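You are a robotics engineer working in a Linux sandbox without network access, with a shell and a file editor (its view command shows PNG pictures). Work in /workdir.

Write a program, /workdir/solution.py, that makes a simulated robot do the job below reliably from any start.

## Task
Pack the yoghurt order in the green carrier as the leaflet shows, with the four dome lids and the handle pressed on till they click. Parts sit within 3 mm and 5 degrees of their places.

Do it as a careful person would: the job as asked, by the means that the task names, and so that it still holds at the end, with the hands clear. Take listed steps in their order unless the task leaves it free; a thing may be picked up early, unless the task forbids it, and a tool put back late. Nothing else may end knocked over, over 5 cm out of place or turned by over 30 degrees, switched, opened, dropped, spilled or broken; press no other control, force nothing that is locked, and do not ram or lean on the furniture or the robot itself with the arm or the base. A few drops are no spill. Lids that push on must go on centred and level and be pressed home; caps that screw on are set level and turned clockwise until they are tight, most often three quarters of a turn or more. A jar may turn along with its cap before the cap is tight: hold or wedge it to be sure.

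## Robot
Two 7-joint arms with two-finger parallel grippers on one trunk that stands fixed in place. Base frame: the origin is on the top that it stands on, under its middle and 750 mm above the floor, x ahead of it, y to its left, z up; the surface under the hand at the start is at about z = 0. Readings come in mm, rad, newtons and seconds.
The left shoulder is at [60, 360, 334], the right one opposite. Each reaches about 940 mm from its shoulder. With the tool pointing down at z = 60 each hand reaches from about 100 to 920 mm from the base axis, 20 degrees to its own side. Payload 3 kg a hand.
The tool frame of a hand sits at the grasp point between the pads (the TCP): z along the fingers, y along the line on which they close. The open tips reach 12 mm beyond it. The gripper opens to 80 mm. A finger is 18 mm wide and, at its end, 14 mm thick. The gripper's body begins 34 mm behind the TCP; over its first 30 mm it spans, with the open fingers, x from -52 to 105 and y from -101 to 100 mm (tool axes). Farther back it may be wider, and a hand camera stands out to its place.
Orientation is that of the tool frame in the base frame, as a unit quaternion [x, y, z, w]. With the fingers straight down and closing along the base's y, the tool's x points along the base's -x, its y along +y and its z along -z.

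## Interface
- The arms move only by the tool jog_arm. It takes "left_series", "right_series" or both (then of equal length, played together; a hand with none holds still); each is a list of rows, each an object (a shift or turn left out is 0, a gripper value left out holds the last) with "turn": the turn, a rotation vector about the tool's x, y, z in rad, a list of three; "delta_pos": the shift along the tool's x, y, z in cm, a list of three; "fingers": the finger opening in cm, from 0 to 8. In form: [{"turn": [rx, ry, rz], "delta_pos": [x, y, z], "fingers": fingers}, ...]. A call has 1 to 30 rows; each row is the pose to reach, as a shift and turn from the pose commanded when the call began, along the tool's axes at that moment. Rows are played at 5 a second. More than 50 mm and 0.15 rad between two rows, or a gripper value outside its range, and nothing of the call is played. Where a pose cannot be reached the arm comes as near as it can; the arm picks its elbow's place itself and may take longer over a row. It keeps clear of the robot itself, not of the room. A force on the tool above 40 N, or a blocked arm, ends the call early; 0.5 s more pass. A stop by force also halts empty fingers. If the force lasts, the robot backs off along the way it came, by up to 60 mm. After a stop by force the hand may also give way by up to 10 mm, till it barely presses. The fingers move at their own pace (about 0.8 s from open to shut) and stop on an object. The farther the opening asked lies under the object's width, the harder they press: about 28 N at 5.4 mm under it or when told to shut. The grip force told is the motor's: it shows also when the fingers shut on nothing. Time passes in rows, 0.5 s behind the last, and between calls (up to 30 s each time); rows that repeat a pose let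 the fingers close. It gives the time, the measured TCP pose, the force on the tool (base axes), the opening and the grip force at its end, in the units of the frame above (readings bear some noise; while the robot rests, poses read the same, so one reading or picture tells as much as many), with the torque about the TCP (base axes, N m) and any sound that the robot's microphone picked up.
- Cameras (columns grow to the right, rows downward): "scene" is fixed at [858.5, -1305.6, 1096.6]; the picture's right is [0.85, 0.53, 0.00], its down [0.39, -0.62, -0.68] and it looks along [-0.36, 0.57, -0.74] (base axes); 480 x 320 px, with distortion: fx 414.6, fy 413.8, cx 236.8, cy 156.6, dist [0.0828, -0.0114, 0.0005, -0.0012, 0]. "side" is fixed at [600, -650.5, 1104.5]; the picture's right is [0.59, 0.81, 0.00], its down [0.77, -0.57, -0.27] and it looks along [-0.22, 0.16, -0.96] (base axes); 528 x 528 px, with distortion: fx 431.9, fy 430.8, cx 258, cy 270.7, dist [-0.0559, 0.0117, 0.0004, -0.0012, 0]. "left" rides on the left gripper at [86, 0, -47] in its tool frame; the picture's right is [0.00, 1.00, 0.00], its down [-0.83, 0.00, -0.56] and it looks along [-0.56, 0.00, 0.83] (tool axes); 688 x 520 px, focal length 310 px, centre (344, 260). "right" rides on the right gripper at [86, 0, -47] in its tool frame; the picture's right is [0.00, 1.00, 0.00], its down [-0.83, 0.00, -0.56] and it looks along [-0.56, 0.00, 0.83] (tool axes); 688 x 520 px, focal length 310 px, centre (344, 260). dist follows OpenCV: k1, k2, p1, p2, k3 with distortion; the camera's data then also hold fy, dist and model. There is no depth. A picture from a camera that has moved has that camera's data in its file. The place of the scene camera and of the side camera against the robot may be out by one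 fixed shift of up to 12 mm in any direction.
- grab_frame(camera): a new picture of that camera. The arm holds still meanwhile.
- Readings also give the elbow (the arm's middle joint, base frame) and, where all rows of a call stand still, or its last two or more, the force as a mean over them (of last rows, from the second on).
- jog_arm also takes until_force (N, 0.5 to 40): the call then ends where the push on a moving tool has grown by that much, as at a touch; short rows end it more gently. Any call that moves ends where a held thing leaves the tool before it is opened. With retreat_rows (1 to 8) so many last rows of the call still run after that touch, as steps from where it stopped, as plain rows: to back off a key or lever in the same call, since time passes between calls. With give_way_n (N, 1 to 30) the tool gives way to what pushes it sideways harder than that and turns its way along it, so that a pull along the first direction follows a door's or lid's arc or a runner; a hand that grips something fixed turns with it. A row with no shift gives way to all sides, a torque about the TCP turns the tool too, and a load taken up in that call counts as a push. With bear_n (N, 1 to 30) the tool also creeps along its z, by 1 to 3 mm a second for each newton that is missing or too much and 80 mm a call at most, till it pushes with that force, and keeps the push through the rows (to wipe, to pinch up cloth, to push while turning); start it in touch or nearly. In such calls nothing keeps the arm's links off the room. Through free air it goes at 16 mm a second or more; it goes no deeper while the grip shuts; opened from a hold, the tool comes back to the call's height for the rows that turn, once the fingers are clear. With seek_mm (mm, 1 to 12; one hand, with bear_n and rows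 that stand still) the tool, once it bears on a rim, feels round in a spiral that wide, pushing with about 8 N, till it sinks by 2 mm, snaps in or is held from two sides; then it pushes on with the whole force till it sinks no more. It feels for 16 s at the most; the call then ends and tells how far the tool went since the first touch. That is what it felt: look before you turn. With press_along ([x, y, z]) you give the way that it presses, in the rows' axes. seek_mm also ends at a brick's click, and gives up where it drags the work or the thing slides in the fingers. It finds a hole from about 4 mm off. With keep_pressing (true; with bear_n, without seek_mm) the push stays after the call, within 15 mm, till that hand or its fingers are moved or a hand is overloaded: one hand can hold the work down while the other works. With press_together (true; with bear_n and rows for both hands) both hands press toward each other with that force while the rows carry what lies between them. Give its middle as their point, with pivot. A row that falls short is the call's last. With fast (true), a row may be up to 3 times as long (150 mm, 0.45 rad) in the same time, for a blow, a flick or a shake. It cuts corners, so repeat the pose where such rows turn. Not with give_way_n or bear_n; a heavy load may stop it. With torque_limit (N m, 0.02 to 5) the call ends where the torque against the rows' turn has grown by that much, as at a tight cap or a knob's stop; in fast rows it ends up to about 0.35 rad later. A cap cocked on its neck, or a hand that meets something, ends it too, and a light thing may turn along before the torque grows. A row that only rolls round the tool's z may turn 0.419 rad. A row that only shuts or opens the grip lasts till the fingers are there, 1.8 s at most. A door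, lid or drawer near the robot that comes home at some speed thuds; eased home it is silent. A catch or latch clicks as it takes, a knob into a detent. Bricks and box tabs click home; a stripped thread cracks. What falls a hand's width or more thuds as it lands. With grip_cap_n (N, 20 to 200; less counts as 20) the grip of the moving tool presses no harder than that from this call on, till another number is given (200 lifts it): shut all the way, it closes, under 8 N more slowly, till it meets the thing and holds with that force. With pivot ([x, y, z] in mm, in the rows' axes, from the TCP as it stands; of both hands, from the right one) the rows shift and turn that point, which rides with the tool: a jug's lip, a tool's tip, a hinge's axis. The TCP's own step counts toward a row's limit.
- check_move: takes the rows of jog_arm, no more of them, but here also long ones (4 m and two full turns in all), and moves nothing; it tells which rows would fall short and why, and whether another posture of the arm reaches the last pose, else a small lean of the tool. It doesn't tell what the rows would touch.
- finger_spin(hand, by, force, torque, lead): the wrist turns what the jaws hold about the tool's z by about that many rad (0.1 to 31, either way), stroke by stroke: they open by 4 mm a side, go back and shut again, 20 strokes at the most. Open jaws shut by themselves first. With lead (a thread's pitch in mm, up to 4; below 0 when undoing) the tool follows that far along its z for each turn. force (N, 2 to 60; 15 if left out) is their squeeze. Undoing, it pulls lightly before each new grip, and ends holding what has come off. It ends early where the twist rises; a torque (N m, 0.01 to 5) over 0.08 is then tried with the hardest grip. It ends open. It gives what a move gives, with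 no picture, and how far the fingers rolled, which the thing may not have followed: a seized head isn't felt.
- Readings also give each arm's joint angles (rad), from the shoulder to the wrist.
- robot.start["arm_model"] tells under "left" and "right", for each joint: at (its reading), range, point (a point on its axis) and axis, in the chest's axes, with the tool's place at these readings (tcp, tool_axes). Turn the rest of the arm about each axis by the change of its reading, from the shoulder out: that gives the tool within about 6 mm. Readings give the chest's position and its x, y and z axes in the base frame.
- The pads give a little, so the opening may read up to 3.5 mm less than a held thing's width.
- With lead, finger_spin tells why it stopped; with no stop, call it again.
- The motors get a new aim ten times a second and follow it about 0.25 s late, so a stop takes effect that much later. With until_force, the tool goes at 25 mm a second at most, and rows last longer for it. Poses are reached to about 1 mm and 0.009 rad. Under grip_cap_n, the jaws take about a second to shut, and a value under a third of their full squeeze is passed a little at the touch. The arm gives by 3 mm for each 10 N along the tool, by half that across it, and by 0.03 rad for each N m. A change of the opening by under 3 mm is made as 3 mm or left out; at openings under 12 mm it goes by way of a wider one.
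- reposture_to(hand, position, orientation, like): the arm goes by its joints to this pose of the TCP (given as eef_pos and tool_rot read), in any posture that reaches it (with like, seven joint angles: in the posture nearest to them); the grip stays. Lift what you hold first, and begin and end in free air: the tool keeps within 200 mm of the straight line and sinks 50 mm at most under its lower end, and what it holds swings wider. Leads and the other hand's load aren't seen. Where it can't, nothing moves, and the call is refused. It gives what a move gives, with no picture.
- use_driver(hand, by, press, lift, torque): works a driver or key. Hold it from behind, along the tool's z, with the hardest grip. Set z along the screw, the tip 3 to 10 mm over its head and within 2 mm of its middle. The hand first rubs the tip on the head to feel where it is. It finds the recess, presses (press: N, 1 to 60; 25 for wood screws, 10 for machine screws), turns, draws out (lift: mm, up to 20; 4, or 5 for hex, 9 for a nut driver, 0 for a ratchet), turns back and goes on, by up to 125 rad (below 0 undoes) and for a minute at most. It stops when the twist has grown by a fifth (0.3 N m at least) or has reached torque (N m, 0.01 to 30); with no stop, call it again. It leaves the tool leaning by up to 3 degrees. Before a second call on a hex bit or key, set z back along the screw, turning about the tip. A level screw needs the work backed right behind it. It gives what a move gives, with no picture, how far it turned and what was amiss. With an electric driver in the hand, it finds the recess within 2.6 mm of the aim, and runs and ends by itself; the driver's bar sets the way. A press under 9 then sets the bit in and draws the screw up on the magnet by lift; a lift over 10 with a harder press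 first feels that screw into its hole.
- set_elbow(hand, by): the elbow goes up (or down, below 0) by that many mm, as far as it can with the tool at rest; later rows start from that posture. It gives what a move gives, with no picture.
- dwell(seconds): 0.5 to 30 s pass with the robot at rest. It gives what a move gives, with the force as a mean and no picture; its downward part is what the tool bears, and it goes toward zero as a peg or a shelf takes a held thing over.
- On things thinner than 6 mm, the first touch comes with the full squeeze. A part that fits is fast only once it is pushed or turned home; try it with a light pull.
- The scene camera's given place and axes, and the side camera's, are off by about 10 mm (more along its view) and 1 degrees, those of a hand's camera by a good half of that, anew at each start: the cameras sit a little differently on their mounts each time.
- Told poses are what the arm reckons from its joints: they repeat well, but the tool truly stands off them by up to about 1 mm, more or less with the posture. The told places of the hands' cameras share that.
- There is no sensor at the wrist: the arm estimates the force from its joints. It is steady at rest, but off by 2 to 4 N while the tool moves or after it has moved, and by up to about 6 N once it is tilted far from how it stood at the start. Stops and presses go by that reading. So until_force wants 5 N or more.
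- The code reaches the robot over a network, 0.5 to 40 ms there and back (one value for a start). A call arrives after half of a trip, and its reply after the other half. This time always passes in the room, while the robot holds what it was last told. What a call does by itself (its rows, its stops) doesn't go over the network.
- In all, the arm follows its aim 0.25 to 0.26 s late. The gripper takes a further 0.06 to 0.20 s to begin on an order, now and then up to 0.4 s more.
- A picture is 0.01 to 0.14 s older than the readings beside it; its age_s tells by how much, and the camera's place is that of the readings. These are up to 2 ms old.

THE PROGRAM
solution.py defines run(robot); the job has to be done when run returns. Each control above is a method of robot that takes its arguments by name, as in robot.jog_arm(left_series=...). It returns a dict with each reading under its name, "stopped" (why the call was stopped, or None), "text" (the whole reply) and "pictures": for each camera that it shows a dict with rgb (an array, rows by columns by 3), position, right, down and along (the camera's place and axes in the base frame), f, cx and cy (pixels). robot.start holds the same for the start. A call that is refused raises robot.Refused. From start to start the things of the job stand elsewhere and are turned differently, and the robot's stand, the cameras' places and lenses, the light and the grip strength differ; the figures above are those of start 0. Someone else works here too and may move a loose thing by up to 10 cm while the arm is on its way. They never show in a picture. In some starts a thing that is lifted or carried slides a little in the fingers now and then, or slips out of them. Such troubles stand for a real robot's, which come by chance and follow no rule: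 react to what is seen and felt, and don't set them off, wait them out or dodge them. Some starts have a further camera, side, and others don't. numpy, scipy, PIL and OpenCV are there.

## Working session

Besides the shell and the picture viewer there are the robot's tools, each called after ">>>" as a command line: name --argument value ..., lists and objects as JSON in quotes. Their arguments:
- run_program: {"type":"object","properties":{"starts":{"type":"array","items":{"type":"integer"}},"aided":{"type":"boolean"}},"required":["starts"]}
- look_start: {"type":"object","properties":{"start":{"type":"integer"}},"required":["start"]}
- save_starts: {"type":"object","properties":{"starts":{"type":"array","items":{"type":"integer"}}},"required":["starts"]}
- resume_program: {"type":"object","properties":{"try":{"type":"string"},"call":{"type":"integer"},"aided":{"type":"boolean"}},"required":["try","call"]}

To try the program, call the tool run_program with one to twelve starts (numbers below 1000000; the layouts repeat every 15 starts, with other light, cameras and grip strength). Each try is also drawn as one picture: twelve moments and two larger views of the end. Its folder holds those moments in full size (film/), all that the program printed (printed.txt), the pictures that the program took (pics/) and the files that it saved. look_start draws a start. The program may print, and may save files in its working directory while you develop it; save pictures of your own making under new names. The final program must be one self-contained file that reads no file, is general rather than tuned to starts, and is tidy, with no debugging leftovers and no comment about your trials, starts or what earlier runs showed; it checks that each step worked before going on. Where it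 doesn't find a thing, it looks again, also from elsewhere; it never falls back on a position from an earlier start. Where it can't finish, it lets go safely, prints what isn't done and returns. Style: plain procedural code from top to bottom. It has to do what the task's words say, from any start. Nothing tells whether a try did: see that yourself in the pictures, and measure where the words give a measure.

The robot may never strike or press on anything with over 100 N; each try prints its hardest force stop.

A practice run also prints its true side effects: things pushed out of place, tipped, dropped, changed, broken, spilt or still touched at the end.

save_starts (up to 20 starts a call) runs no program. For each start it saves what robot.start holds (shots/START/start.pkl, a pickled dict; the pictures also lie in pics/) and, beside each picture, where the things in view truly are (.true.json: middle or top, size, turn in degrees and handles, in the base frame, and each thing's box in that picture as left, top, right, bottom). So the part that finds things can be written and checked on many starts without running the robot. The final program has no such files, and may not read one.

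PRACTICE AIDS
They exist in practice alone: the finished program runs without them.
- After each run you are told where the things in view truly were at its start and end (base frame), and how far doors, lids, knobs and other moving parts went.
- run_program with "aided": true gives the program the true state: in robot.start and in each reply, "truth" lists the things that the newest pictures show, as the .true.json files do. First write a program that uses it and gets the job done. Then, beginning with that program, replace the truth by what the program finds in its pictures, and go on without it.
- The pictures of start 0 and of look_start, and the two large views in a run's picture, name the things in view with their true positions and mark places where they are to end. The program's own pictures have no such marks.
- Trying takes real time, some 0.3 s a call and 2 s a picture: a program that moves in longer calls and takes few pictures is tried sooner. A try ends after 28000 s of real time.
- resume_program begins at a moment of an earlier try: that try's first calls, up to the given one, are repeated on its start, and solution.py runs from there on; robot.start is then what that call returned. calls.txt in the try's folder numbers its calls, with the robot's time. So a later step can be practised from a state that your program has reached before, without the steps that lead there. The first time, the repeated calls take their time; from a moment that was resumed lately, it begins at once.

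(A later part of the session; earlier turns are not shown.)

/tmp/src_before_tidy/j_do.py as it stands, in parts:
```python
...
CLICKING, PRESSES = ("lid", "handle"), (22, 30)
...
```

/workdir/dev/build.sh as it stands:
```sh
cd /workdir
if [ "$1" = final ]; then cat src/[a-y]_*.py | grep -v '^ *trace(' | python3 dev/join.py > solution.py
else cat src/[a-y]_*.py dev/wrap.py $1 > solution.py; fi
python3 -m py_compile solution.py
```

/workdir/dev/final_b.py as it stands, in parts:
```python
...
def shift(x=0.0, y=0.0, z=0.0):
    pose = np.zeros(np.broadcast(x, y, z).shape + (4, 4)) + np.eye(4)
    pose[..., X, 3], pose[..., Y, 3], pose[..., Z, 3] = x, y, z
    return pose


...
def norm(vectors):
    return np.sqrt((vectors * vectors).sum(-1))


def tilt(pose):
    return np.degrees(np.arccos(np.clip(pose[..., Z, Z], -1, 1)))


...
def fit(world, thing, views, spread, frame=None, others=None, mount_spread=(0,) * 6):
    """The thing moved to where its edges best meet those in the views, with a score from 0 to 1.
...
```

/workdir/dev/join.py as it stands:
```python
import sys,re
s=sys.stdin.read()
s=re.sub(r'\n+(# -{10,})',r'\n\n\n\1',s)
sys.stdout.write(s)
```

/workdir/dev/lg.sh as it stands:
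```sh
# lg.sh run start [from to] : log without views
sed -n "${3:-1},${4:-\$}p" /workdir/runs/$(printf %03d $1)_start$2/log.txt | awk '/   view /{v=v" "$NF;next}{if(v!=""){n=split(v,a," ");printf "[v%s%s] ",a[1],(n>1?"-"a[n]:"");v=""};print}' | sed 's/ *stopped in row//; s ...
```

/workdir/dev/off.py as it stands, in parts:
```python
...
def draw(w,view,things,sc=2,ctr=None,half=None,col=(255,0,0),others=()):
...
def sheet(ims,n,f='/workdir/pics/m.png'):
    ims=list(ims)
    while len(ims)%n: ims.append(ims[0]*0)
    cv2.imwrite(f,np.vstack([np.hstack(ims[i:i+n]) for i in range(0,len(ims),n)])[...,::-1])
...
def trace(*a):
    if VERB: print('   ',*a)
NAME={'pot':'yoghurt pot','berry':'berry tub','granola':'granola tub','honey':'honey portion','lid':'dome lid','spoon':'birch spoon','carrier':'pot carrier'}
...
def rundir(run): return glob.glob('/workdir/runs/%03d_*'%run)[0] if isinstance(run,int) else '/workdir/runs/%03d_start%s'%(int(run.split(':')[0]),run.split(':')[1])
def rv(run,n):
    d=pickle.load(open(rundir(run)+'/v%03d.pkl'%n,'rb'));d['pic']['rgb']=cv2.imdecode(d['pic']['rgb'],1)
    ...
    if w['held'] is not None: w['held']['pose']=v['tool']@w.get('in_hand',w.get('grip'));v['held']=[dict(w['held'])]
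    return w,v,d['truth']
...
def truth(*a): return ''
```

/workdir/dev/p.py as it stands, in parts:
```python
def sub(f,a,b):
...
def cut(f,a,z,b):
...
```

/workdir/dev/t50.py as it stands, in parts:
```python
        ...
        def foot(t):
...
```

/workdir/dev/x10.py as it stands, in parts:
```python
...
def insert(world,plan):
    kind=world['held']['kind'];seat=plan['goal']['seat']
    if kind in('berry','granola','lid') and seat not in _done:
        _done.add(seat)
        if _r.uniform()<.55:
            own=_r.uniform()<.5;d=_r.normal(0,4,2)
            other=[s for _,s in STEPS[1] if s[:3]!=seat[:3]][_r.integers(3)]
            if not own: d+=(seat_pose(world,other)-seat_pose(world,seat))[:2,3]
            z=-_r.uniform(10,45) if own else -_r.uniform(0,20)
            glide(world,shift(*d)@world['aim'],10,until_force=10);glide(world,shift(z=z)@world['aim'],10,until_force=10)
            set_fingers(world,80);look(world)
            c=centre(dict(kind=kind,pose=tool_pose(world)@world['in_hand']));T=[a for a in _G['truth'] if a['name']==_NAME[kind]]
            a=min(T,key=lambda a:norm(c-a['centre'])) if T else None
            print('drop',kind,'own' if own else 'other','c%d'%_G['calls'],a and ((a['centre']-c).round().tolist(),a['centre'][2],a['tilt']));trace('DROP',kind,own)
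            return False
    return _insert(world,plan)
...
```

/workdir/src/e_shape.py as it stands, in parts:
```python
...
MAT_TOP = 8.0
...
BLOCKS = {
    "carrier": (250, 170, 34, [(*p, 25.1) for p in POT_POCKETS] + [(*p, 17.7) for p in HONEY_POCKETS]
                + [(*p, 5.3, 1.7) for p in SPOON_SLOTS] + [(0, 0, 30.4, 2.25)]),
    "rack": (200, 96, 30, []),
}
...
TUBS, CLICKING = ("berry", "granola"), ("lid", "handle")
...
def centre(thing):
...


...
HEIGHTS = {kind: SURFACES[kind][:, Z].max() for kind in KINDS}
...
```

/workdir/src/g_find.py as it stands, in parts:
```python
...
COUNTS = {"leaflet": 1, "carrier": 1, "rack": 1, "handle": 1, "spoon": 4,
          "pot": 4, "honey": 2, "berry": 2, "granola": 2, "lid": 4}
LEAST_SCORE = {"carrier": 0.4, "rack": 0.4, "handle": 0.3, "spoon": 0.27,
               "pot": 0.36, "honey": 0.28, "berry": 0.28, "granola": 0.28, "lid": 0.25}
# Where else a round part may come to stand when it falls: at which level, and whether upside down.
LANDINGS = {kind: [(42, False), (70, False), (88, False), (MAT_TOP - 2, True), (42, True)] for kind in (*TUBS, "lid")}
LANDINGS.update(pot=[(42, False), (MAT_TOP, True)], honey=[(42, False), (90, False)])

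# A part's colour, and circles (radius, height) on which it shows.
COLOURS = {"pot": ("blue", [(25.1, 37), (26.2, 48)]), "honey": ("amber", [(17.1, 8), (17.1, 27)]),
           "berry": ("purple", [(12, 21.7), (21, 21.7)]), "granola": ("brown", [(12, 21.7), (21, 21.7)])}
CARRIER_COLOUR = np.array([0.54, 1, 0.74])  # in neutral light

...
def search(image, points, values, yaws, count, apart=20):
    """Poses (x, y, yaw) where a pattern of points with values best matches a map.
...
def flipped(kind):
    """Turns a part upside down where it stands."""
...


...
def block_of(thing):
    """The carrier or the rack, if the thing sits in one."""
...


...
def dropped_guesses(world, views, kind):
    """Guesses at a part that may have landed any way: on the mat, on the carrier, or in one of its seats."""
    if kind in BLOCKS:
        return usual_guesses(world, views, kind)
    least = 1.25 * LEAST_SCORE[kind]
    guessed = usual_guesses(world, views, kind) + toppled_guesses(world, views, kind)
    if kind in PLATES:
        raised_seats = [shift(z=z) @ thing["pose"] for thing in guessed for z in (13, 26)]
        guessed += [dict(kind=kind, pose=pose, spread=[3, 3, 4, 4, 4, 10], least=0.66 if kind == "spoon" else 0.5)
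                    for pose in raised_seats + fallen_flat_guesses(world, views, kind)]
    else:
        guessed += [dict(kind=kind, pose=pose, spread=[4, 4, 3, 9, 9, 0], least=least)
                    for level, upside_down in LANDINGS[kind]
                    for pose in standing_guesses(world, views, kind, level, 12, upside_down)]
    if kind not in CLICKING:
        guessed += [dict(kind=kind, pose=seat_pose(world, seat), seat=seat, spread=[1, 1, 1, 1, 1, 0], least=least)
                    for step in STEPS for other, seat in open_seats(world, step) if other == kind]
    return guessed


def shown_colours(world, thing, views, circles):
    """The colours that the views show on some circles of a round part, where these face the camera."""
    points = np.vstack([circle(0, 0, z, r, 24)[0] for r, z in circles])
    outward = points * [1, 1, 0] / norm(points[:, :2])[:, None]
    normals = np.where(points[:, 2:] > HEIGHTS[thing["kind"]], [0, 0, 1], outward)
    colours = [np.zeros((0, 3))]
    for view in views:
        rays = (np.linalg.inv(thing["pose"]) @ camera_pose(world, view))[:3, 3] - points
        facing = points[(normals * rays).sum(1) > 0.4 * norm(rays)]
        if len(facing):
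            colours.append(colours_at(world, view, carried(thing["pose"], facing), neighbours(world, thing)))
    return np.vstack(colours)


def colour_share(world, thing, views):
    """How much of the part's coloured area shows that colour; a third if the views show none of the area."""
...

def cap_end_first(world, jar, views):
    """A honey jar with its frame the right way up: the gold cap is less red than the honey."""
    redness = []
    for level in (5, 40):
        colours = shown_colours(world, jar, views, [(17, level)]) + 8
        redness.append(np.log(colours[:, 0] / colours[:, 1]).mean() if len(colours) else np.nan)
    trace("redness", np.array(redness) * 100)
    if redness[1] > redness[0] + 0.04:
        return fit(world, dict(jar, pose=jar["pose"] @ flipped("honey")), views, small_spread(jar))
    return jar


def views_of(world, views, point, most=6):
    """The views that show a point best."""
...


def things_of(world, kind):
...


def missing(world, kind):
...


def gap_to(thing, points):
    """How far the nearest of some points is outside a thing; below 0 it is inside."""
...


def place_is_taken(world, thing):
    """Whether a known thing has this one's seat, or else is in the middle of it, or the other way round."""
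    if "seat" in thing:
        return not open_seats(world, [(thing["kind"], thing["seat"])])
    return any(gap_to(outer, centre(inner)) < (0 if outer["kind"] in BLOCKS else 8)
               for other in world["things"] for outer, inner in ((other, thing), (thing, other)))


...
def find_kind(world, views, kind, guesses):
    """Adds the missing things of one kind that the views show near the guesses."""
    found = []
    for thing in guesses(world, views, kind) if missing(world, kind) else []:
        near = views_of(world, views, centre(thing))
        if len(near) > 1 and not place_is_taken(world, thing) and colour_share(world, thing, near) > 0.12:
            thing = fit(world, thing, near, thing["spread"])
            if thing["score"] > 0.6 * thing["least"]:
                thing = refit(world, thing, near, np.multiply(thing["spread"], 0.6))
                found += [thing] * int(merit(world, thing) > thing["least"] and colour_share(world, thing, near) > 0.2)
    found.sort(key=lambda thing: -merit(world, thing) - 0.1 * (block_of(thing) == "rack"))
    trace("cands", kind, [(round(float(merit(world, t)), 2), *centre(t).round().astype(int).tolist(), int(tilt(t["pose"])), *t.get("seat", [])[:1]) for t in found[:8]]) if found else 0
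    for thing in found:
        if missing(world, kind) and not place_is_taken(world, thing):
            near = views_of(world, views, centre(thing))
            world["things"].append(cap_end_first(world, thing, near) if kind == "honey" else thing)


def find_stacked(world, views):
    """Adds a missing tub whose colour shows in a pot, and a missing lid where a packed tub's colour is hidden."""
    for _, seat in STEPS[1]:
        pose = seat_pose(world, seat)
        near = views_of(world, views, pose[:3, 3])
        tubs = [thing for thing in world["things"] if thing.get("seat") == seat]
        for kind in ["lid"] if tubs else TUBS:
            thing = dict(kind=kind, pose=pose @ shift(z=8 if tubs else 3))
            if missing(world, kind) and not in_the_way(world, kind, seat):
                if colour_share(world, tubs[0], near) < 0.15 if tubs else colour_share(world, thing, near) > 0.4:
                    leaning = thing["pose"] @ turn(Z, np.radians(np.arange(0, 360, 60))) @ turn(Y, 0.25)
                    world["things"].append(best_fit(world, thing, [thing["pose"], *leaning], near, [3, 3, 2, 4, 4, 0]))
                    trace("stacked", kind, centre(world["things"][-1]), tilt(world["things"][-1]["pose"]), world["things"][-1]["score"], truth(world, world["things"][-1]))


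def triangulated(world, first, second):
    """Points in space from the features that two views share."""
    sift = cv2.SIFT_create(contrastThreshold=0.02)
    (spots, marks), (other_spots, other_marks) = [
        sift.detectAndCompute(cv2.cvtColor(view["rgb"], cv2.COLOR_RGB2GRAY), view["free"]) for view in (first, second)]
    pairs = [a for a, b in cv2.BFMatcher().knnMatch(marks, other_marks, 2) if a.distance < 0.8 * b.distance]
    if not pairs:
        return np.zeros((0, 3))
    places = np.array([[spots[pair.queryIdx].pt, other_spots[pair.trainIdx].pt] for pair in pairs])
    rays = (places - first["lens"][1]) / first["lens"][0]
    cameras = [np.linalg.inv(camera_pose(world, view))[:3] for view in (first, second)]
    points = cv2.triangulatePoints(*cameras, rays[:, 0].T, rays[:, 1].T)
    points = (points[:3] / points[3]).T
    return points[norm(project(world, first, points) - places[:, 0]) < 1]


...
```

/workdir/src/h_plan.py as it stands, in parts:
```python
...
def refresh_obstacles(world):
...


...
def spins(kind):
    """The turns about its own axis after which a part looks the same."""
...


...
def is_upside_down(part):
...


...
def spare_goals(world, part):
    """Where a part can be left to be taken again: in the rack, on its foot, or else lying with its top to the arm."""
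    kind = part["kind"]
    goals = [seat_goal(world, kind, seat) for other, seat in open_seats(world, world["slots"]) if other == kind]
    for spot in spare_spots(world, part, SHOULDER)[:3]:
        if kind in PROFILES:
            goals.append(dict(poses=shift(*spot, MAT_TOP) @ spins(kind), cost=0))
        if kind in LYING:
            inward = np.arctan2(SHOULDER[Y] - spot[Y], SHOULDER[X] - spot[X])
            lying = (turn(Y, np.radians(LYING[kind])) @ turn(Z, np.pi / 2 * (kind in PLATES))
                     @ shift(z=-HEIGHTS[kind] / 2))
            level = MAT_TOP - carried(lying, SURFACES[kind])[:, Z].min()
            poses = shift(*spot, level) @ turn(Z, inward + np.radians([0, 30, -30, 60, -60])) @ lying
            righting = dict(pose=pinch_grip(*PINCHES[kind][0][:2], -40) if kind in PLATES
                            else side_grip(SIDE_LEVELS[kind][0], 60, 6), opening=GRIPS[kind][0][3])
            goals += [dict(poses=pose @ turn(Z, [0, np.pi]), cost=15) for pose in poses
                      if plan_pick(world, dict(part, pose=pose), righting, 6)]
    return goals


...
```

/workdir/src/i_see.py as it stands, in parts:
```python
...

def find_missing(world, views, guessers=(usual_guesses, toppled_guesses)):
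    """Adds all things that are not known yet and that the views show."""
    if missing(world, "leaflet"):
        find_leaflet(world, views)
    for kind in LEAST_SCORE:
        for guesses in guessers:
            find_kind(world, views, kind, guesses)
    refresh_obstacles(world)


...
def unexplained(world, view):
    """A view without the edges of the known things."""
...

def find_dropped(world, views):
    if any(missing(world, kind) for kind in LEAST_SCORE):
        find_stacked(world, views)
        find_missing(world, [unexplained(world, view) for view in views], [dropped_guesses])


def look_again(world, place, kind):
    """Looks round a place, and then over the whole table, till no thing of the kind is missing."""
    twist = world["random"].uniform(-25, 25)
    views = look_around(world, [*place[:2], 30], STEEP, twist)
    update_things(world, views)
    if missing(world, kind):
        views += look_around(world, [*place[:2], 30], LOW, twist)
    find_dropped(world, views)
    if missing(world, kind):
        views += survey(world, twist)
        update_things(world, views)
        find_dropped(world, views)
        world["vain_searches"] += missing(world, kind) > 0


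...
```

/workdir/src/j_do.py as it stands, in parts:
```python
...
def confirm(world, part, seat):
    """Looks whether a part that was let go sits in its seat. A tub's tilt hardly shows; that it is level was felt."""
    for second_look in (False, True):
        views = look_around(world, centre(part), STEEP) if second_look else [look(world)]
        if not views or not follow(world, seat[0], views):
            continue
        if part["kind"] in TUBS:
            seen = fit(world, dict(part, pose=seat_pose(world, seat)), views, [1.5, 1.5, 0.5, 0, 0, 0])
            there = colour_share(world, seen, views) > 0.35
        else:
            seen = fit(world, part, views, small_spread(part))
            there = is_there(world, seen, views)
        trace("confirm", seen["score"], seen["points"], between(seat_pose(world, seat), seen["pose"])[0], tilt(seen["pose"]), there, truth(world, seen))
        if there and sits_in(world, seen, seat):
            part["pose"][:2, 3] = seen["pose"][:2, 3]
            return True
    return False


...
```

```bash
cd /workdir; export OMP_NUM_THREADS=1; cat > /tmp/e.py <<'E'
exec(open('/workdir/dev/p.py').read())
sub('g_find.py','''LANDINGS = {kind: [(42, False), (70, False), (88, False), (MAT_TOP - 2, True), (42, True)] for kind in (*TUBS, "lid")}
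''','''LANDINGS = {kind: [(42, False), (70, False), (88, False), (MAT_TOP - 2, True), (42, True), (72, True), (86, True)]
            for kind in (*TUBS, "lid")}
''')
sub('g_find.py','''COLOURS = {"pot": ("blue", [(25.1, 37), (26.2, 48)]), "honey": ("amber", [(17.1, 8), (17.1, 27)]),
           "berry": ("purple", [(12, 21.7), (21, 21.7)]), "granola": ("brown", [(12, 21.7), (21, 21.7)])}
''','''TUB_FACES = [(r, z) for r in (7, 15) for z in (-0.1, 21.7)]
COLOURS = {"pot": ("blue", [(25.1, 37), (26.2, 48)]), "honey": ("amber", [(17.1, 8), (17.1, 27)]),
           "berry": ("purple", TUB_FACES + [(21, 21.7)]), "granola": ("brown", TUB_FACES + [(21, 21.7)])}
''')
sub('g_find.py','''    normals = np.where(points[:, 2:] > HEIGHTS[thing["kind"]], [0, 0, 1], outward)
''','''    past_end = points[:, 2:] - np.clip(points[:, 2:], 0, HEIGHTS[thing["kind"]])
    normals = np.where(past_end, np.sign(past_end) * [0, 0, 1], outward)
''')
sub('g_find.py','''def cap_end_first(world, jar, views):''','''def looks_right(world, thing, views):
    """Whether a thing shows its colour. A tub also has to show print on its top, or none on its foot."""
    if thing["kind"] in TUBS:
        tensor = shown_colours(world, thing, [dict(view, colour=view["tensor"]) for view in views], TUB_FACES)
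        is_printed = (tensor[:, 0] + tensor[:, 2] > 12).sum() > 0.2 * len(tensor)
        if is_printed == is_upside_down(thing):
            return False
    return colour_share(world, thing, views) > 0.2


def cap_end_first(world, jar, views):''')
sub('g_find.py','''colour_share(world, thing, near) > 0.2)''','''looks_right(world, thing, near))''')
sub('g_find.py','''    if kind not in CLICKING:
        guessed +=''','''    if kind not in TUBS + CLICKING:
        guessed +=''')
sub('g_find.py','''    return any(gap_to(outer, centre(inner)) < (0 if outer["kind"] in BLOCKS else 8)
               for other in world["things"] for outer, inner in ((other, thing), (thing, other)))
''','''    others = [other for other in world["things"] if not (thing["kind"] in TUBS and other["kind"] == "pot")]
    return any(gap_to(outer, centre(inner)) < (0 if outer["kind"] in BLOCKS else 8)
               for other in others for outer, inner in ((other, thing), (thing, other)))
''')
cut('g_find.py','def find_stacked(world, views):','def triangulated','''def find_lid_on_tub(world, views):
    """Adds a missing lid where something hides the colour of a packed tub."""
    for tub in [thing for thing in world["things"] if thing["kind"] in TUBS and block_of(thing)]:
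        near = views_of(world, views, centre(tub))
        if missing(world, "lid") and colour_share(world, tub, near) < 0.1:
            lid = dict(kind="lid", pose=tub["pose"] @ shift(z=8))
            world["things"].append(fit(world, lid, near, [3, 3, 3, 6, 6, 0]))
            trace("stacked lid", centre(world["things"][-1]), tilt(world["things"][-1]["pose"]), world["things"][-1]["score"], truth(world, world["things"][-1]))


''')
cut('i_see.py','def find_dropped(world, views):','def look_again','''def find_dropped(world, views):
    """Adds the missing things wherever they have landed. All but the tubs could be mistaken for known things."""
    if any(missing(world, kind) for kind in LEAST_SCORE):
        masked = [unexplained(world, view) for view in views]
        for kind in LEAST_SCORE:
            find_kind(world, views if kind in TUBS else masked, kind, dropped_guesses)
        find_lid_on_tub(world, views)
        refresh_obstacles(world)


''')
sub('i_see.py','def find_missing(world, views, guessers=(usual_guesses, toppled_guesses)):','def find_missing(world, views):')
sub('i_see.py','for guesses in guessers:','for guesses in (usual_guesses, toppled_guesses):')
sub('j_do.py','there = colour_share(world, seen, views) > 0.35','there = looks_right(world, seen, views)')
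sub('h_plan.py','''    """Where a part can be left to be taken again: in the rack, on its foot, or else lying with its top to the arm."""
    kind = part["kind"]
''','''    """Where a part can be left to be taken again: in the rack, standing, or else lying with its top to the arm."""
    kind = part["kind"]
    way_up = flipped(kind) if is_upside_down(part) else np.eye(4)
''')
sub('h_plan.py','poses=shift(*spot, MAT_TOP) @ spins(kind), cost=0','poses=shift(*spot, MAT_TOP) @ way_up @ spins(kind), cost=0')
E
python3 /tmp/e.py; cat > dev/t100.py <<'E'
# repeat logged searches for a dropped tub or lid; then once more with one too many of each, to show false finds
exec(open('dev/off.py').read())
import re
for run in sys.argv[1:]:
    L=open(rundir(run)+'/log.txt').read().split('\n')
    for i,l in enumerate(L):
        m=re.search(r'DROP (berry|granola|lid)',l)
        if not m: continue
        ns=[int(x.split()[-1]) for x in L[i:i+30] if ' view ' in x][:5];kind=m[1]
        w,v,T=rv(run,ns[-1]);V=[rv(run,n)[1] for n in ns]
        if not missing(w,kind): print(run,ns,'not missing');continue
        old=list(w['things']);t0=time.time();find_dropped(w,V);txt=''
        for t in w['things'][len(old):]:
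            a=min([a for a in T if a['name']==NAME[t['kind']]],key=lambda a:norm(centre(t)-a['centre']))
            txt+=' %s %.2f at %s tilt %.0f | err %s tilt %s'%(t['kind'],t['score'],centre(t).round(),tilt(t['pose']),(centre(t)-a['centre']).round(1),a['tilt'])
        print(run,ns[0],kind,'%.0fs'%(time.time()-t0),txt or 'NOT FOUND')
        old=list(w['things']);keep=dict(COUNTS)
        for k in('berry','granola','lid'): COUNTS[k]+=1
        find_dropped(w,V);COUNTS.update(keep)
        for t in w['things'][len(old):]: print('      extra',t['kind'],'%.2f'%t['score'],centre(t).round(),'%.0f'%tilt(t['pose']))
E
(python3 dev/t100.py 41:236 41:237 > /tmp/o1 2>&1 & python3 dev/t100.py 41:238 41:239 > /tmp/o2 2>&1; wait; cat /tmp/o1 /tmp/o2)
```

```text
41:236 53 berry 4s  berry 0.47 at [ 294. -536.   82.] tilt 178 | err [-0.4  0.1 -0.7] tilt 180
41:236 114 granola 4s  granola 0.48 at [ 405. -422.   83.] tilt 178 | err [ 0.3  0.1 -0. ] tilt 180
41:236 138 berry 4s  berry 0.50 at [ 407. -527.   78.] tilt 176 | err [ 0.9  0.9 -2.6] tilt 168
41:237 49 berry 6s  berry 0.54 at [ 180. -577.   10.] tilt 1 | err [-1.1  0.2 -1.2] tilt 0
41:237 64 granola 6s  granola 0.55 at [ 314. -547.   83.] tilt 179 | err [-0.3 -0.  -0. ] tilt 180
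41:237 117 granola 5s  granola 0.49 at [ 419. -464.   75.] tilt 2 | err [-0.2 -0.1 -0.3] tilt 0
41:237 132 berry 4s  berry 0.45 at [ 327. -469.   97.] tilt 1 | err [-0.2  1.  -0.1] tilt 0
41:238 53 berry 5s  berry 0.50 at [ 360. -413.   79.] tilt 12 | err [-0.6  0.2 -0.2] tilt 13
41:238 68 granola 5s  granola 0.47 at [ 275. -501.   77.] tilt 10 | err [-1.4 -1.3 -2.1] tilt 11
41:238 97 berry 4s  berry 0.54 at [ 363. -413.   97.] tilt 2 | err [ 0.1 -0.3 -0.3] tilt 0
41:239 52 berry 6s  berry 0.45 at [ 379. -499.   80.] tilt 8 | err [-1.1  0.7 -0.4] tilt 22
41:239 80 granola 5s  granola 0.43 at [ 379. -503.   81.] tilt 3 | err [-0.3  0.   1.9] tilt 22
41:239 95 granola 5s  granola 0.55 at [ 430. -384.   75.] tilt 2 | err [ 0.7  0.5 -0.1] tilt 0
41:239 110 berry 3s  berry 0.43 at [ 332. -423.   96.] tilt 2 | err [ 0.1  0.1 -0.6] tilt 0
41:239 125 lid 12s  lid 0.66 at [ 269. -450.   21.] tilt 179 | err [-163.6  189.     1.1] tilt 0
41:239 144 lid 9s NOT FOUND
```

```bash
cd /workdir; sed -i 's/if _r.uniform()<.55:/if _r.uniform()<.45:/; s/z=-_r.uniform(10,45) if own else -_r.uniform(0,20)/z=-_r.uniform(10,45) if own else -_r.uniform(0,20)\n            if kind=="lid": z=-_r.uniform(40,55) if own else -_r.uniform(25,45);d+=_r.normal(0,1,2)/' dev/x10.py; sh dev/build.sh dev/x10.py
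```

```text
(no output)
```

>>> run_program --starts '[236,237,238,239,240,241]' --aided true

```text
start 236: the program ran to its end; ended at 968 s after 595 calls; force stops 0; side effects: none; picture: runs/042_start236/film.png
truly, at the start (base frame, mm): pot carrier middle [362.0, -483.0, 25.0], turned 90.0 degrees; yoghurt pot middle [219.0, -460.0, 38.0], turned 24.0 degrees; granola tub middle [413.0, -283.0, 19.0], turned 90.0 degrees; birch spoon middle [314.0, -267.0, 62.0], turned 90.0 degrees; yoghurt pot middle [248.0, -743.0, 38.0], turned -138.0 degrees; berry tub middle [516.0, -351.0, 19.0], turned -35.0 degrees; birch spoon middle [314.0, -217.0, 62.0], turned 90.0 degrees; yoghurt pot middle [363.0, -668.0, 38.0], turned -170.0 degrees; granola tub middle [425.0, -185.0, 19.0], turned 43.0 degrees; birch spoon middle [314.0, -167.0, 62.0], turned 90.0 degrees; yoghurt pot middle [570.0, -723.0, 35.0], turned -27.0 degrees; berry tub middle [506.0, -192.0, 19.0], turned 90.0 degrees; birch spoon middle [315.0, -117.0, 62.0], turned 90.0 degrees; honey portion middle [388.0, -89.0, 31.0], turned -143.0 degrees; honey portion middle [534.0, -127.0, 31.0], turned 68.0 degrees; dome lid middle [546.0, -521.0, 20.0], turned -9.0 degrees
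truly, at the end (base frame, mm): pot carrier middle [363.0, -478.0, 25.0], turned 89.0 degrees; yoghurt pot middle [407.0, -524.0, 42.0], turned 30.0 degrees; granola tub middle [318.0, -522.0, 75.0], turned 12.0 degrees; birch spoon middle [314.0, -267.0, 62.0], turned 90.0 degrees; yoghurt pot middle [317.0, -522.0, 42.0], turned -106.0 degrees; berry tub middle [319.0, -431.0, 75.0], turned -87.0 degrees; birch spoon middle [314.0, -217.0, 62.0], turned 90.0 degrees; yoghurt pot middle [409.0, -434.0, 42.0], turned -151.0 degrees; granola tub middle [409.0, -433.0, 75.0], turned 11.0 degrees; birch spoon middle [314.0, -167.0, 62.0], turned 90.0 degrees; yoghurt pot middle [319.0, -431.0, 42.0], turned -69.0 degrees; berry tub middle [408.0, -524.0, 75.0], turned -7.0 degrees; birch spoon middle [315.0, -117.0, 62.0], turned 90.0 degrees; honey portion middle [388.0, -89.0, 31.0], turned -143.0 degrees; honey portion middle [534.0, -127.0, 31.0], turned 68.0 degrees; dome lid middle [265.0, -763.0, 20.0], turned -65.0 degrees
drop berry own c145 ([1.0, -1.0, -48.0], 80.0, 18)
The berry has slipped out of the fingers.
drop granola other c189 ([-3.0, 3.0, -61.0], 75.0, 0)
The granola has slipped out of the fingers.
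drop berry own c251 ([0.0, 1.0, -31.0], 79.0, 13)
The berry has slipped out of the fingers.
drop lid own c295 ([227.0, -79.0, -88.0], 20.0, 0)
The lid has slipped out of the fingers.
The lid has slipped out of the fingers.
Not packed: lid, lid, lid, lid
t 968 real 982 views 214 elbow -19

start 237: the program ran to its end; ended at 646 s after 407 calls; force stops 0; side effects: none; picture: runs/042_start237/film.png
truly, at the start (base frame, mm): pot carrier middle [370.0, -509.0, 25.0], turned 90.0 degrees; yoghurt pot middle [123.0, -515.0, 30.0], turned 93.0 degrees; granola tub middle [550.0, -509.0, 19.0], turned -92.0 degrees; birch spoon middle [319.0, -294.0, 62.0], turned 90.0 degrees; yoghurt pot middle [247.0, -689.0, 38.0], turned 107.0 degrees; berry tub middle [539.0, -326.0, 19.0], turned 138.0 degrees; birch spoon middle [319.0, -244.0, 62.0], turned 90.0 degrees; yoghurt pot middle [414.0, -696.0, 38.0], turned 105.0 degrees; granola tub middle [433.0, -294.0, 19.0], turned 62.0 degrees; birch spoon middle [319.0, -194.0, 62.0], turned 90.0 degrees; yoghurt pot middle [416.0, -799.0, 38.0], turned -36.0 degrees; berry tub middle [563.0, -210.0, 19.0], turned 123.0 degrees; birch spoon middle [319.0, -144.0, 62.0], turned 90.0 degrees; honey portion middle [541.0, -34.0, 17.0], turned 0.0 degrees; honey portion middle [390.0, -109.0, 31.0], turned -25.0 degrees; dome lid middle [513.0, -650.0, 20.0], turned -139.0 degrees
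truly, at the end (base frame, mm): pot carrier middle [370.0, -509.0, 25.0], turned 90.0 degrees; yoghurt pot middle [415.0, -553.0, 42.0], turned 76.0 degrees; granola tub middle [415.0, -463.0, 75.0], turned -95.0 degrees; birch spoon middle [319.0, -294.0, 62.0], turned 90.0 degrees; yoghurt pot middle [415.0, -463.0, 42.0], turned 150.0 degrees; berry tub middle [325.0, -464.0, 75.0], turned 124.0 degrees; birch spoon middle [319.0, -244.0, 62.0], turned 90.0 degrees; yoghurt pot middle [326.0, -554.0, 42.0], turned 122.0 degrees; granola tub middle [327.0, -554.0, 75.0], turned -58.0 degrees; birch spoon middle [319.0, -194.0, 62.0], turned 90.0 degrees; yoghurt pot middle [325.0, -464.0, 42.0], turned -110.0 degrees; berry tub middle [415.0, -552.0, 75.0], turned 67.0 degrees; birch spoon middle [319.0, -144.0, 62.0], turned 90.0 degrees; honey portion middle [541.0, -34.0, 17.0], turned 0.0 degrees; honey portion middle [390.0, -109.0, 31.0], turned -25.0 degrees; dome lid middle [325.0, -464.0, 80.0], turned -124.0 degrees
drop granola own c157 ([3.0, 3.0, -50.0], 80.0, 21)
The granola has slipped out of the fingers.
drop lid other c275 ([-2.0, 90.0, -35.0], 80.0, 0)
The lid has slipped out of the fingers.
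Not packed: lid
t 646 real 607 views 151 elbow 2

start 238: the program ran to its end; ended at 552 s after 328 calls; force stops 0; side effects: none; picture: runs/042_start238/film.png
truly, at the start (base frame, mm): pot carrier middle [318.0, -455.0, 25.0], turned 90.0 degrees; yoghurt pot middle [193.0, -735.0, 38.0], turned 68.0 degrees; granola tub middle [367.0, -255.0, 19.0], turned 90.0 degrees; birch spoon middle [267.0, -241.0, 62.0], turned 90.0 degrees; yoghurt pot middle [277.0, -852.0, 38.0], turned -96.0 degrees; berry tub middle [505.0, -326.0, 19.0], turned -86.0 degrees; birch spoon middle [267.0, -191.0, 62.0], turned 90.0 degrees; yoghurt pot middle [323.0, -655.0, 38.0], turned 90.0 degrees; granola tub middle [392.0, -6.0, 16.0], turned 41.0 degrees; birch spoon middle [267.0, -141.0, 62.0], turned 90.0 degrees; yoghurt pot middle [342.0, -744.0, 38.0], turned -150.0 degrees; berry tub middle [495.0, -46.0, 19.0], turned -51.0 degrees; birch spoon middle [267.0, -91.0, 62.0], turned 90.0 degrees; honey portion middle [461.0, -242.0, 31.0], turned 18.0 degrees; honey portion middle [312.0, 17.0, 17.0], turned -177.0 degrees; dome lid middle [469.0, -464.0, 20.0], turned -121.0 degrees
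truly, at the end (base frame, mm): pot carrier middle [318.0, -456.0, 25.0], turned 90.0 degrees; yoghurt pot middle [363.0, -410.0, 42.0], turned 44.0 degrees; granola tub middle [363.0, -410.0, 75.0], turned 57.0 degrees; birch spoon middle [267.0, -241.0, 62.0], turned 90.0 degrees; yoghurt pot middle [363.0, -501.0, 42.0], turned -61.0 degrees; berry tub middle [364.0, -501.0, 75.0], turned -116.0 degrees; birch spoon middle [267.0, -191.0, 62.0], turned 90.0 degrees; yoghurt pot middle [272.0, -500.0, 42.0], turned 105.0 degrees; granola tub middle [272.0, -500.0, 75.0], turned -21.0 degrees; birch spoon middle [267.0, -141.0, 62.0], turned 90.0 degrees; yoghurt pot middle [273.0, -411.0, 42.0], turned -142.0 degrees; berry tub middle [273.0, -411.0, 75.0], turned -88.0 degrees; birch spoon middle [267.0, -91.0, 62.0], turned 90.0 degrees; honey portion middle [461.0, -242.0, 31.0], turned 18.0 degrees; honey portion middle [312.0, 17.0, 17.0], turned -177.0 degrees; dome lid middle [273.0, -411.0, 80.0], turned -148.0 degrees
drop berry own c220 ([-1.0, -1.0, -20.0], 80.0, 21)
The berry has slipped out of the fingers.
The order is packed.
t 552 real 552 views 109 elbow -34

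start 239: the program ran to its end; ended at 815 s after 516 calls; force stops 0; side effects: none; picture: runs/042_start239/film.png
truly, at the start (base frame, mm): pot carrier middle [402.0, -442.0, 25.0], turned -70.0 degrees; yoghurt pot middle [181.0, -566.0, 38.0], turned 62.0 degrees; granola tub middle [337.0, -242.0, 19.0], turned 92.0 degrees; birch spoon middle [237.0, -229.0, 62.0], turned 92.0 degrees; yoghurt pot middle [242.0, -751.0, 38.0], turned 11.0 degrees; berry tub middle [455.0, -246.0, 19.0], turned -4.0 degrees; birch spoon middle [236.0, -179.0, 62.0], turned 92.0 degrees; yoghurt pot middle [303.0, -643.0, 38.0], turned 92.0 degrees; granola tub middle [335.0, -150.0, 19.0], turned 92.0 degrees; birch spoon middle [234.0, -129.0, 62.0], turned 92.0 degrees; yoghurt pot middle [355.0, -739.0, 38.0], turned 177.0 degrees; berry tub middle [464.0, -152.0, 19.0], turned 33.0 degrees; birch spoon middle [233.0, -79.0, 62.0], turned 92.0 degrees; honey portion middle [373.0, -11.0, 31.0], turned 175.0 degrees; honey portion middle [354.0, -78.0, 31.0], turned -26.0 degrees; dome lid middle [433.0, -639.0, 20.0], turned 92.0 degrees
truly, at the end (base frame, mm): pot carrier middle [402.0, -442.0, 25.0], turned -70.0 degrees; yoghurt pot middle [459.0, -469.0, 42.0], turned 107.0 degrees; granola tub middle [375.0, -499.0, 75.0], turned 14.0 degrees; birch spoon middle [237.0, -229.0, 62.0], turned 92.0 degrees; yoghurt pot middle [375.0, -500.0, 42.0], turned 45.0 degrees; berry tub middle [458.0, -469.0, 75.0], turned -90.0 degrees; birch spoon middle [236.0, -179.0, 62.0], turned 92.0 degrees; yoghurt pot middle [428.0, -385.0, 42.0], turned 154.0 degrees; granola tub middle [427.0, -385.0, 75.0], turned 21.0 degrees; birch spoon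 middle [234.0, -129.0, 62.0], turned 92.0 degrees; yoghurt pot middle [343.0, -416.0, 42.0], turned -150.0 degrees; berry tub middle [343.0, -415.0, 75.0], turned -24.0 degrees; birch spoon middle [233.0, -79.0, 62.0], turned 92.0 degrees; honey portion middle [373.0, -11.0, 31.0], turned 175.0 degrees; honey portion middle [354.0, -78.0, 31.0], turned -26.0 degrees; dome lid middle [375.0, -500.0, 80.0], turned 120.0 degrees
The berry has slipped out of the fingers.
drop berry own c147 ([0.0, -3.0, -48.0], 80.0, 21)
The berry has slipped out of the fingers.
drop granola other c192 ([-4.0, 1.0, -61.0], 75.0, 0)
The granola has slipped out of the fingers.
drop berry own c256 ([1.0, 2.0, -31.0], 79.0, 16)
The berry has slipped out of the fingers.
drop lid own c300 ([88.0, -221.0, -89.0], 20.0, 0)
The lid has slipped out of the fingers.
drop lid own c345 ([0.0, 1.0, -26.0], 86.0, 10)
The lid has slipped out of the fingers.
drop lid own c390 ([-56.0, -120.0, -38.0], 80.0, 0)
The lid has slipped out of the fingers.
Not packed: lid
t 815 real 771 views 188 elbow 0

start 240: the program ran to its end; ended at 504 s after 306 calls; force stops 0; side effects: none; picture: runs/042_start240/film.png
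truly, at the start (base frame, mm): pot carrier middle [363.0, -453.0, 25.0], turned 180.0 degrees; yoghurt pot middle [239.0, -776.0, 38.0], turned -170.0 degrees; granola tub middle [582.0, -78.0, 16.0], turned 133.0 degrees; birch spoon middle [320.0, -285.0, 62.0], turned 90.0 degrees; yoghurt pot middle [251.0, -619.0, 38.0], turned -94.0 degrees; berry tub middle [549.0, -423.0, 19.0], turned 169.0 degrees; birch spoon middle [320.0, -235.0, 62.0], turned 90.0 degrees; yoghurt pot middle [361.0, -673.0, 38.0], turned 96.0 degrees; granola tub middle [421.0, -271.0, 19.0], turned -105.0 degrees; birch spoon middle [320.0, -185.0, 62.0], turned 90.0 degrees; yoghurt pot middle [404.0, -824.0, 38.0], turned -175.0 degrees; berry tub middle [528.0, -175.0, 19.0], turned -81.0 degrees; birch spoon middle [320.0, -135.0, 62.0], turned 90.0 degrees; honey portion middle [454.0, -119.0, 31.0], turned -180.0 degrees; honey portion middle [524.0, -351.0, 31.0], turned -13.0 degrees; dome lid middle [570.0, -689.0, 19.0], turned 67.0 degrees
truly, at the end (base frame, mm): pot carrier middle [363.0, -453.0, 25.0], turned 180.0 degrees; yoghurt pot middle [409.0, -498.0, 42.0], turned -157.0 degrees; granola tub middle [409.0, -497.0, 75.0], turned -98.0 degrees; birch spoon middle [320.0, -285.0, 62.0], turned 90.0 degrees; yoghurt pot middle [318.0, -497.0, 42.0], turned -74.0 degrees; berry tub middle [318.0, -497.0, 75.0], turned 157.0 degrees; birch spoon middle [320.0, -235.0, 62.0], turned 90.0 degrees; yoghurt pot middle [409.0, -407.0, 42.0], turned 137.0 degrees; granola tub middle [318.0, -407.0, 75.0], turned -151.0 degrees; birch spoon middle [320.0, -185.0, 62.0], turned 90.0 degrees; yoghurt pot middle [318.0, -407.0, 42.0], turned -174.0 degrees; berry tub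 middle [409.0, -407.0, 75.0], turned -119.0 degrees; birch spoon middle [320.0, -135.0, 62.0], turned 90.0 degrees; honey portion middle [454.0, -119.0, 31.0], turned -180.0 degrees; honey portion middle [524.0, -351.0, 31.0], turned -13.0 degrees; dome lid middle [409.0, -498.0, 80.0], turned 129.0 degrees
drop granola own c197 ([2.0, -0.0, -20.0], 79.0, 12)
The granola has slipped out of the fingers.
The order is packed.
t 504 real 491 views 103 elbow -20

start 241: the program ran to its end; ended at 851 s after 518 calls; force stops 0; side effects: none; picture: runs/042_start241/film.png
truly, at the start (base frame, mm): pot carrier middle [361.0, -510.0, 25.0], turned 94.0 degrees; yoghurt pot middle [132.0, -495.0, 30.0], turned -123.0 degrees; granola tub middle [537.0, -374.0, 19.0], turned -107.0 degrees; birch spoon middle [296.0, -299.0, 62.0], turned 94.0 degrees; yoghurt pot middle [243.0, -794.0, 38.0], turned 176.0 degrees; berry tub middle [378.0, -301.0, 19.0], turned -59.0 degrees; birch spoon middle [292.0, -249.0, 62.0], turned 94.0 degrees; yoghurt pot middle [380.0, -709.0, 38.0], turned 94.0 degrees; granola tub middle [373.0, -57.0, 16.0], turned -172.0 degrees; birch spoon middle [289.0, -199.0, 62.0], turned 94.0 degrees; yoghurt pot middle [386.0, -804.0, 38.0], turned 94.0 degrees; berry tub middle [367.0, -134.0, 19.0], turned -80.0 degrees; birch spoon middle [285.0, -149.0, 62.0], turned 94.0 degrees; honey portion middle [403.0, -213.0, 31.0], turned 135.0 degrees; honey portion middle [499.0, -96.0, 31.0], turned 88.0 degrees; dome lid middle [566.0, -503.0, 18.0], turned 105.0 degrees
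truly, at the end (base frame, mm): pot carrier middle [361.0, -511.0, 25.0], turned 94.0 degrees; yoghurt pot middle [410.0, -553.0, 42.0], turned 174.0 degrees; granola tub middle [319.0, -560.0, 75.0], turned -119.0 degrees; birch spoon middle [296.0, -299.0, 62.0], turned 94.0 degrees; yoghurt pot middle [314.0, -470.0, 42.0], turned -152.0 degrees; berry tub middle [409.0, -553.0, 75.0], turned -133.0 degrees; birch spoon middle [292.0, -249.0, 62.0], turned 94.0 degrees; yoghurt pot middle [319.0, -559.0, 42.0], turned 102.0 degrees; granola tub middle [401.0, -463.0, 75.0], turned -170.0 degrees; birch spoon middle [289.0, -199.0, 62.0], turned 94.0 degrees; yoghurt pot middle [402.0, -463.0, 42.0], turned 130.0 degrees; berry tub middle [314.0, -470.0, 75.0], turned -169.0 degrees; birch spoon middle [285.0, -149.0, 62.0], turned 94.0 degrees; honey portion middle [403.0, -213.0, 31.0], turned 135.0 degrees; honey portion middle [499.0, -96.0, 31.0], turned 88.0 degrees; dome lid middle [391.0, -125.0, 20.0], turned -120.0 degrees
drop berry own c164 ([-1.0, 1.0, -37.0], 75.0, 0)
The berry has slipped out of the fingers.
drop berry other c248 ([1.0, 0.0, -31.0], 97.0, 0)
The berry has slipped out of the fingers.
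drop lid own c292 ([253.0, -32.0, -96.0], 18.0, 12)
The lid has slipped out of the fingers.
drop lid other c337 ([163.0, -40.0, -97.0], 18.0, 12)
The lid has slipped out of the fingers.
drop lid other c410 ([-67.0, -58.0, -99.0], 20.0, 180)
The lid has slipped out of the fingers.
Not packed: lid, lid
t 851 real 766 views 182 elbow -20
```

```bash
cd /workdir; export OMP_NUM_THREADS=1; for s in 236 237 239 241; do echo == $s; W=150 sh dev/lg.sh 42 $s | grep -E "DROP|stacked|cands (berry|granola|lid)|PLAN (berry|granola|lid)|gone|no plan|inserted|pressed|LOST|turn over|set aside|other way|gripped|SLIP|see " | sed -n '/DROP lid/,$p' | grep -v "see 0.[4-9]" | head -50; done
```

```text
== 236
[v103] 484.7 c295 DROP lid True
 484.7 c295 LOST 80.00 0.10 [317.6 -442. 123.1] [-0.4, -0.9, 0.8]
[v107-108] 502.3 c310 cands lid [(0.31, 321, -449, 95, 11)]
 502.3 c310 PLAN lid (45, 45) [321.4 -448.5 94.5] 11.98 cost 2.54 lean 30.00 w 58 drop 0 True
[v110] 516.1 c315 see 0.32 156 [-0.4 0.3 -0.6] 5.60 
 523.7 c317 gripped 12.50 17.80
 536.5 c325 gone lid [318.7 -446. 97.6] 0.22
 568.2 c353 PLAN lid (45, 45) [447.4 -764.3 19.3] 0.70 cost 2.57 lean 30.00 w 58 drop 0 True
 594.9 c360 gripped 52.60 18.60
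 605.0 c368 inserted 28.00 [0.3, 0.3, 1.6] 51.40
 608.2 c372 inserted 27.68 [0.1, 0.8, 2.1] 51.40
 629.5 c386 inserted 27.54 [-0.5, -0.9, 2.7] 51.40
 632.5 c390 inserted 26.55 [0.3, 0.5, 1.1] 51.40
 658.8 c407 inserted 28.85 [-1.8, -0.5, 2.4] 51.20
 661.9 c411 inserted 28.53 [-0.3, -1.6, 1.7] 51.40
 692.6 c427 set aside [424.1 -748.6 18.8] 0.30
 739.9 c463 PLAN lid (45, 45) [546.5 -521.3 19.8] 0.69 cost 2.72 lean 30.00 w 58 drop 0 True
 769.2 c470 gripped 51.50 19.60
 779.1 c478 inserted 29.26 [-0.1, -1.3, 0.5] 51.50
 782.3 c482 inserted 25.60 [0.5, -0.7, 4.0] 52.20
 808.5 c499 inserted 25.85 [-0.9, -0.9, 4.3] 51.80
 811.6 c503 inserted 27.32 [-0.4, 0.3, 2.1] 51.80
 832.6 c517 inserted 26.18 [-1.1, -1.1, 2.7] 51.80
 835.7 c521 inserted 27.49 [-0.1, -0.2, 3.1] 51.70
 858.4 c533 set aside [265. -763.9 19.2] 0.24
[v192-193] 877.4 c546 stacked lid [318.8 -437.1 81.6] 2.42 0.27 
 877.4 c546 PLAN lid (45, 45) [318.8 -437.1 81.6] 2.42 cost 3.77 lean 30.00 w 58 drop 0 True
[v194] 892.7 c550 see 0.30 127 [0.1 0.5 -2.8] 3.35 
[v195] 894.6 c552 see 0.30 81 [2.8 -0.6 -3.9] 3.15 
 902.4 c554 gripped 57.80 19.90
 904.1 c555 LOST 26.90 0.20 [320.9 -440.2 149.1] [-0.7, -1.2, 0.6]
== 237
[v91] 444.0 c275 DROP lid False
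 444.0 c275 LOST 80.10 0.00 [326.1 -552.6 127.2] [1.4, 0.9, -0.1]
 488.0 c311 PLAN lid (45, -45) [575.5 -904.6 17.9] 15.74 cost 1.29 lean -0.00 w 58 drop 0 True
[v109] 503.5 c314 see 0.20 156 [0.2 -0.5 2.2] 17.86 
[v110] 505.2 c316 see 0.17 156 [0.2 -0.2 0.8] 16.20 
 549.7 c352 PLAN lid (45, -45) [576.7 -905.4 16.8] 11.65 cost 1.82 lean 10.00 w 58 drop 0 True
 572.1 c359 gripped 51.40 15.20
 586.5 c367 inserted 3.12 [-1.2, 1.0, 1.2] 58.40
 589.4 c368 pressed 22 0.72 [-0.4, -0.6, 2.8] 58.40
 595.1 c371 no plan lid
== 239
[v102] 481.2 c300 DROP lid True
 481.2 c300 LOST 80.00 0.20 [344.2 -418. 122.2] [-0.5, -1.0, -1.5]
[v106-107] 493.7 c312 stacked lid [344.9 -417.5 84.7] 6.50 0.47 
 493.7 c312 PLAN lid (45, 45) [344.9 -417.5 84.7] 6.50 cost 2.35 lean 20.00 w 58 drop 0 True
 512.9 c319 gripped 58.90 17.60
 523.1 c327 inserted 2.90 [0.9, 0.3, -0.9] 58.90
 525.9 c328 pressed 22 -0.20 [-0.5, -1.4, 1.7] 58.60
 531.4 c331 PLAN lid (-45, 45) [432.6 -639.8 18.7] 1.27 cost 0.77 lean 10.00 w 58 drop 0 True
 540.8 c338 gripped 53.10 14.30
[v116] 548.8 c345 DROP lid True
 548.8 c345 LOST 80.00 0.00 [373.7 -499.5 123.8] [-0.3, 0.0, 1.7]
[v120-121] 562.7 c357 cands lid [(0.34, 377, -500, 92, 3)]
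 562.7 c357 stacked lid [376. -500.6 80.6] 0.34 0.61 err [0. 0.4 -0.4] tilt 0
 562.7 c357 PLAN lid (-45, 45) [376. -500.6 80.6] 0.34 cost 1.52 lean 10.00 w 58 drop 0 True
 579.4 c364 gripped 59.20 20.90
 589.2 c372 inserted 2.87 [-0.7, -1.4, -1.2] 59.10
 592.1 c373 pressed 22 0.27 [-0.5, 2.7, 4.1] 59.10
 597.5 c376 PLAN lid (45, -45) [467.7 -835.7 19.6] 0.92 cost 0.76 lean -0.00 w 58 drop 0 True
 606.6 c383 gripped 52.20 18.10
[v130] 616.6 c390 DROP lid True
 616.6 c390 LOST 80.00 0.10 [430.9 -378.6 128.6] [-0.6, -1.0, -0.3]
 662.1 c427 PLAN lid (45, -45) [339.4 -854. 19.4] 0.82 cost 1.29 lean -0.00 w 58 drop 0 True
 683.1 c434 gripped 52.90 12.80
 695.0 c442 inserted 3.11 [-1.3, -2.2, 0.1] 58.70
 697.9 c443 pressed 22 0.51 [-1.0, 1.0, 0.3] 58.70
 703.3 c446 no plan lid
 748.2 c480 no plan lid
== 241
[v101] 476.7 c292 DROP lid True
 476.7 c292 LOST 80.00 0.10 [312.1 -470.3 129.3] [1.9, -0.6, 1.0]
[v105-106] 491.4 c304 stacked lid [313.6 -469.9 80.6] 1.54 0.43 
 491.4 c304 PLAN lid (45, 45) [313.6 -469.9 80.6] 1.54 cost 2.40 lean 30.00 w 58 drop 0 True
 510.0 c311 gripped 58.20 19.00
 519.5 c319 inserted 2.69 [0.7, -1.0, 0.7] 58.20
 521.9 c320 pressed 22 1.29 [1.8, 1.6, -0.6] 58.20
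 527.4 c323 PLAN lid (-45, 45) [529.2 -857. 19.3] 0.74 cost 1.34 lean 10.00 w 58 drop 0 True
 538.3 c330 gripped 51.40 18.00
[v115] 552.9 c337 DROP lid False
 552.9 c337 LOST 80.00 0.10 [402. -462.5 127.8] [0.6, -0.4, 2.0]
 599.3 c375 PLAN lid (-45, 45) [372. -916.4 19. ] 1.67 cost 1.77 lean 20.00 w 58 drop 0 True
 623.9 c382 gripped 53.20 17.50
 635.9 c390 inserted 3.65 [2.1, 1.4, -0.5] 59.10
 638.4 c391 pressed 22 1.55 [0.1, 2.1, 1.9] 59.10
 642.9 c393 pressed 30 -4.15 [3.0, 0.5, 1.2] 60.90
 648.4 c396 PLAN lid (45, -45) [565.1 -503.6 17.1] 12.23 cost 1.25 lean -0.00 w 58 drop 0 True
[v138] 651.8 c399 see 0.37 156 [0.3 -0.3 0.4] 12.81 err [-0.6 -0.9 -0.5] tilt 12
[v139] 653.6 c401 see 0.32 156 [0.1 -0.1 -0.4] 12.24 err [-0.5 -1. -0.9] tilt 12
 657.6 c403 gripped 52.30 19.50
[v141] 672.1 c410 DROP lid False
 672.1 c410 LOST 80.00 0.00 [316.9 -562.1 129.8] [0.4, 0.2, 0.5]
[v145-146] 691.4 c425 cands lid [(0.42, 251, -618, 19, 176), (0.39, 250, -619, 18, 16)]
 719.2 c449 PLAN lid (45, -45) [251.3 -618.2 19.6] 177.14 cost 4.97 lean -150.00 w 62 drop None False
 742.8 c456 gripped 54.10 19.80
 744.3 c458 turn over 5
```

```bash
cd /workdir; export OMP_NUM_THREADS=1; cat > /tmp/a.py <<'E'
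exec(open('dev/off.py').read())
ims=[]
for r,n0 in(('42:236',104),('42:237',92),('42:239',131),('42:241',116)):
    for n in (n0,n0+2,n0+3,n0+4):
        w,v,T=rv(r,n);c=centre(things_of(w,'carrier')[0])+[0,0,45]
        im=draw(w,v,[],1.6,c,120);cv2.putText(im,'%s %d'%(r,n),(5,15),0,.5,(255,255,0),1);ims.append(im)
sheet(ims,4)
E
python3 /tmp/a.py
```

```text
(no output)
```

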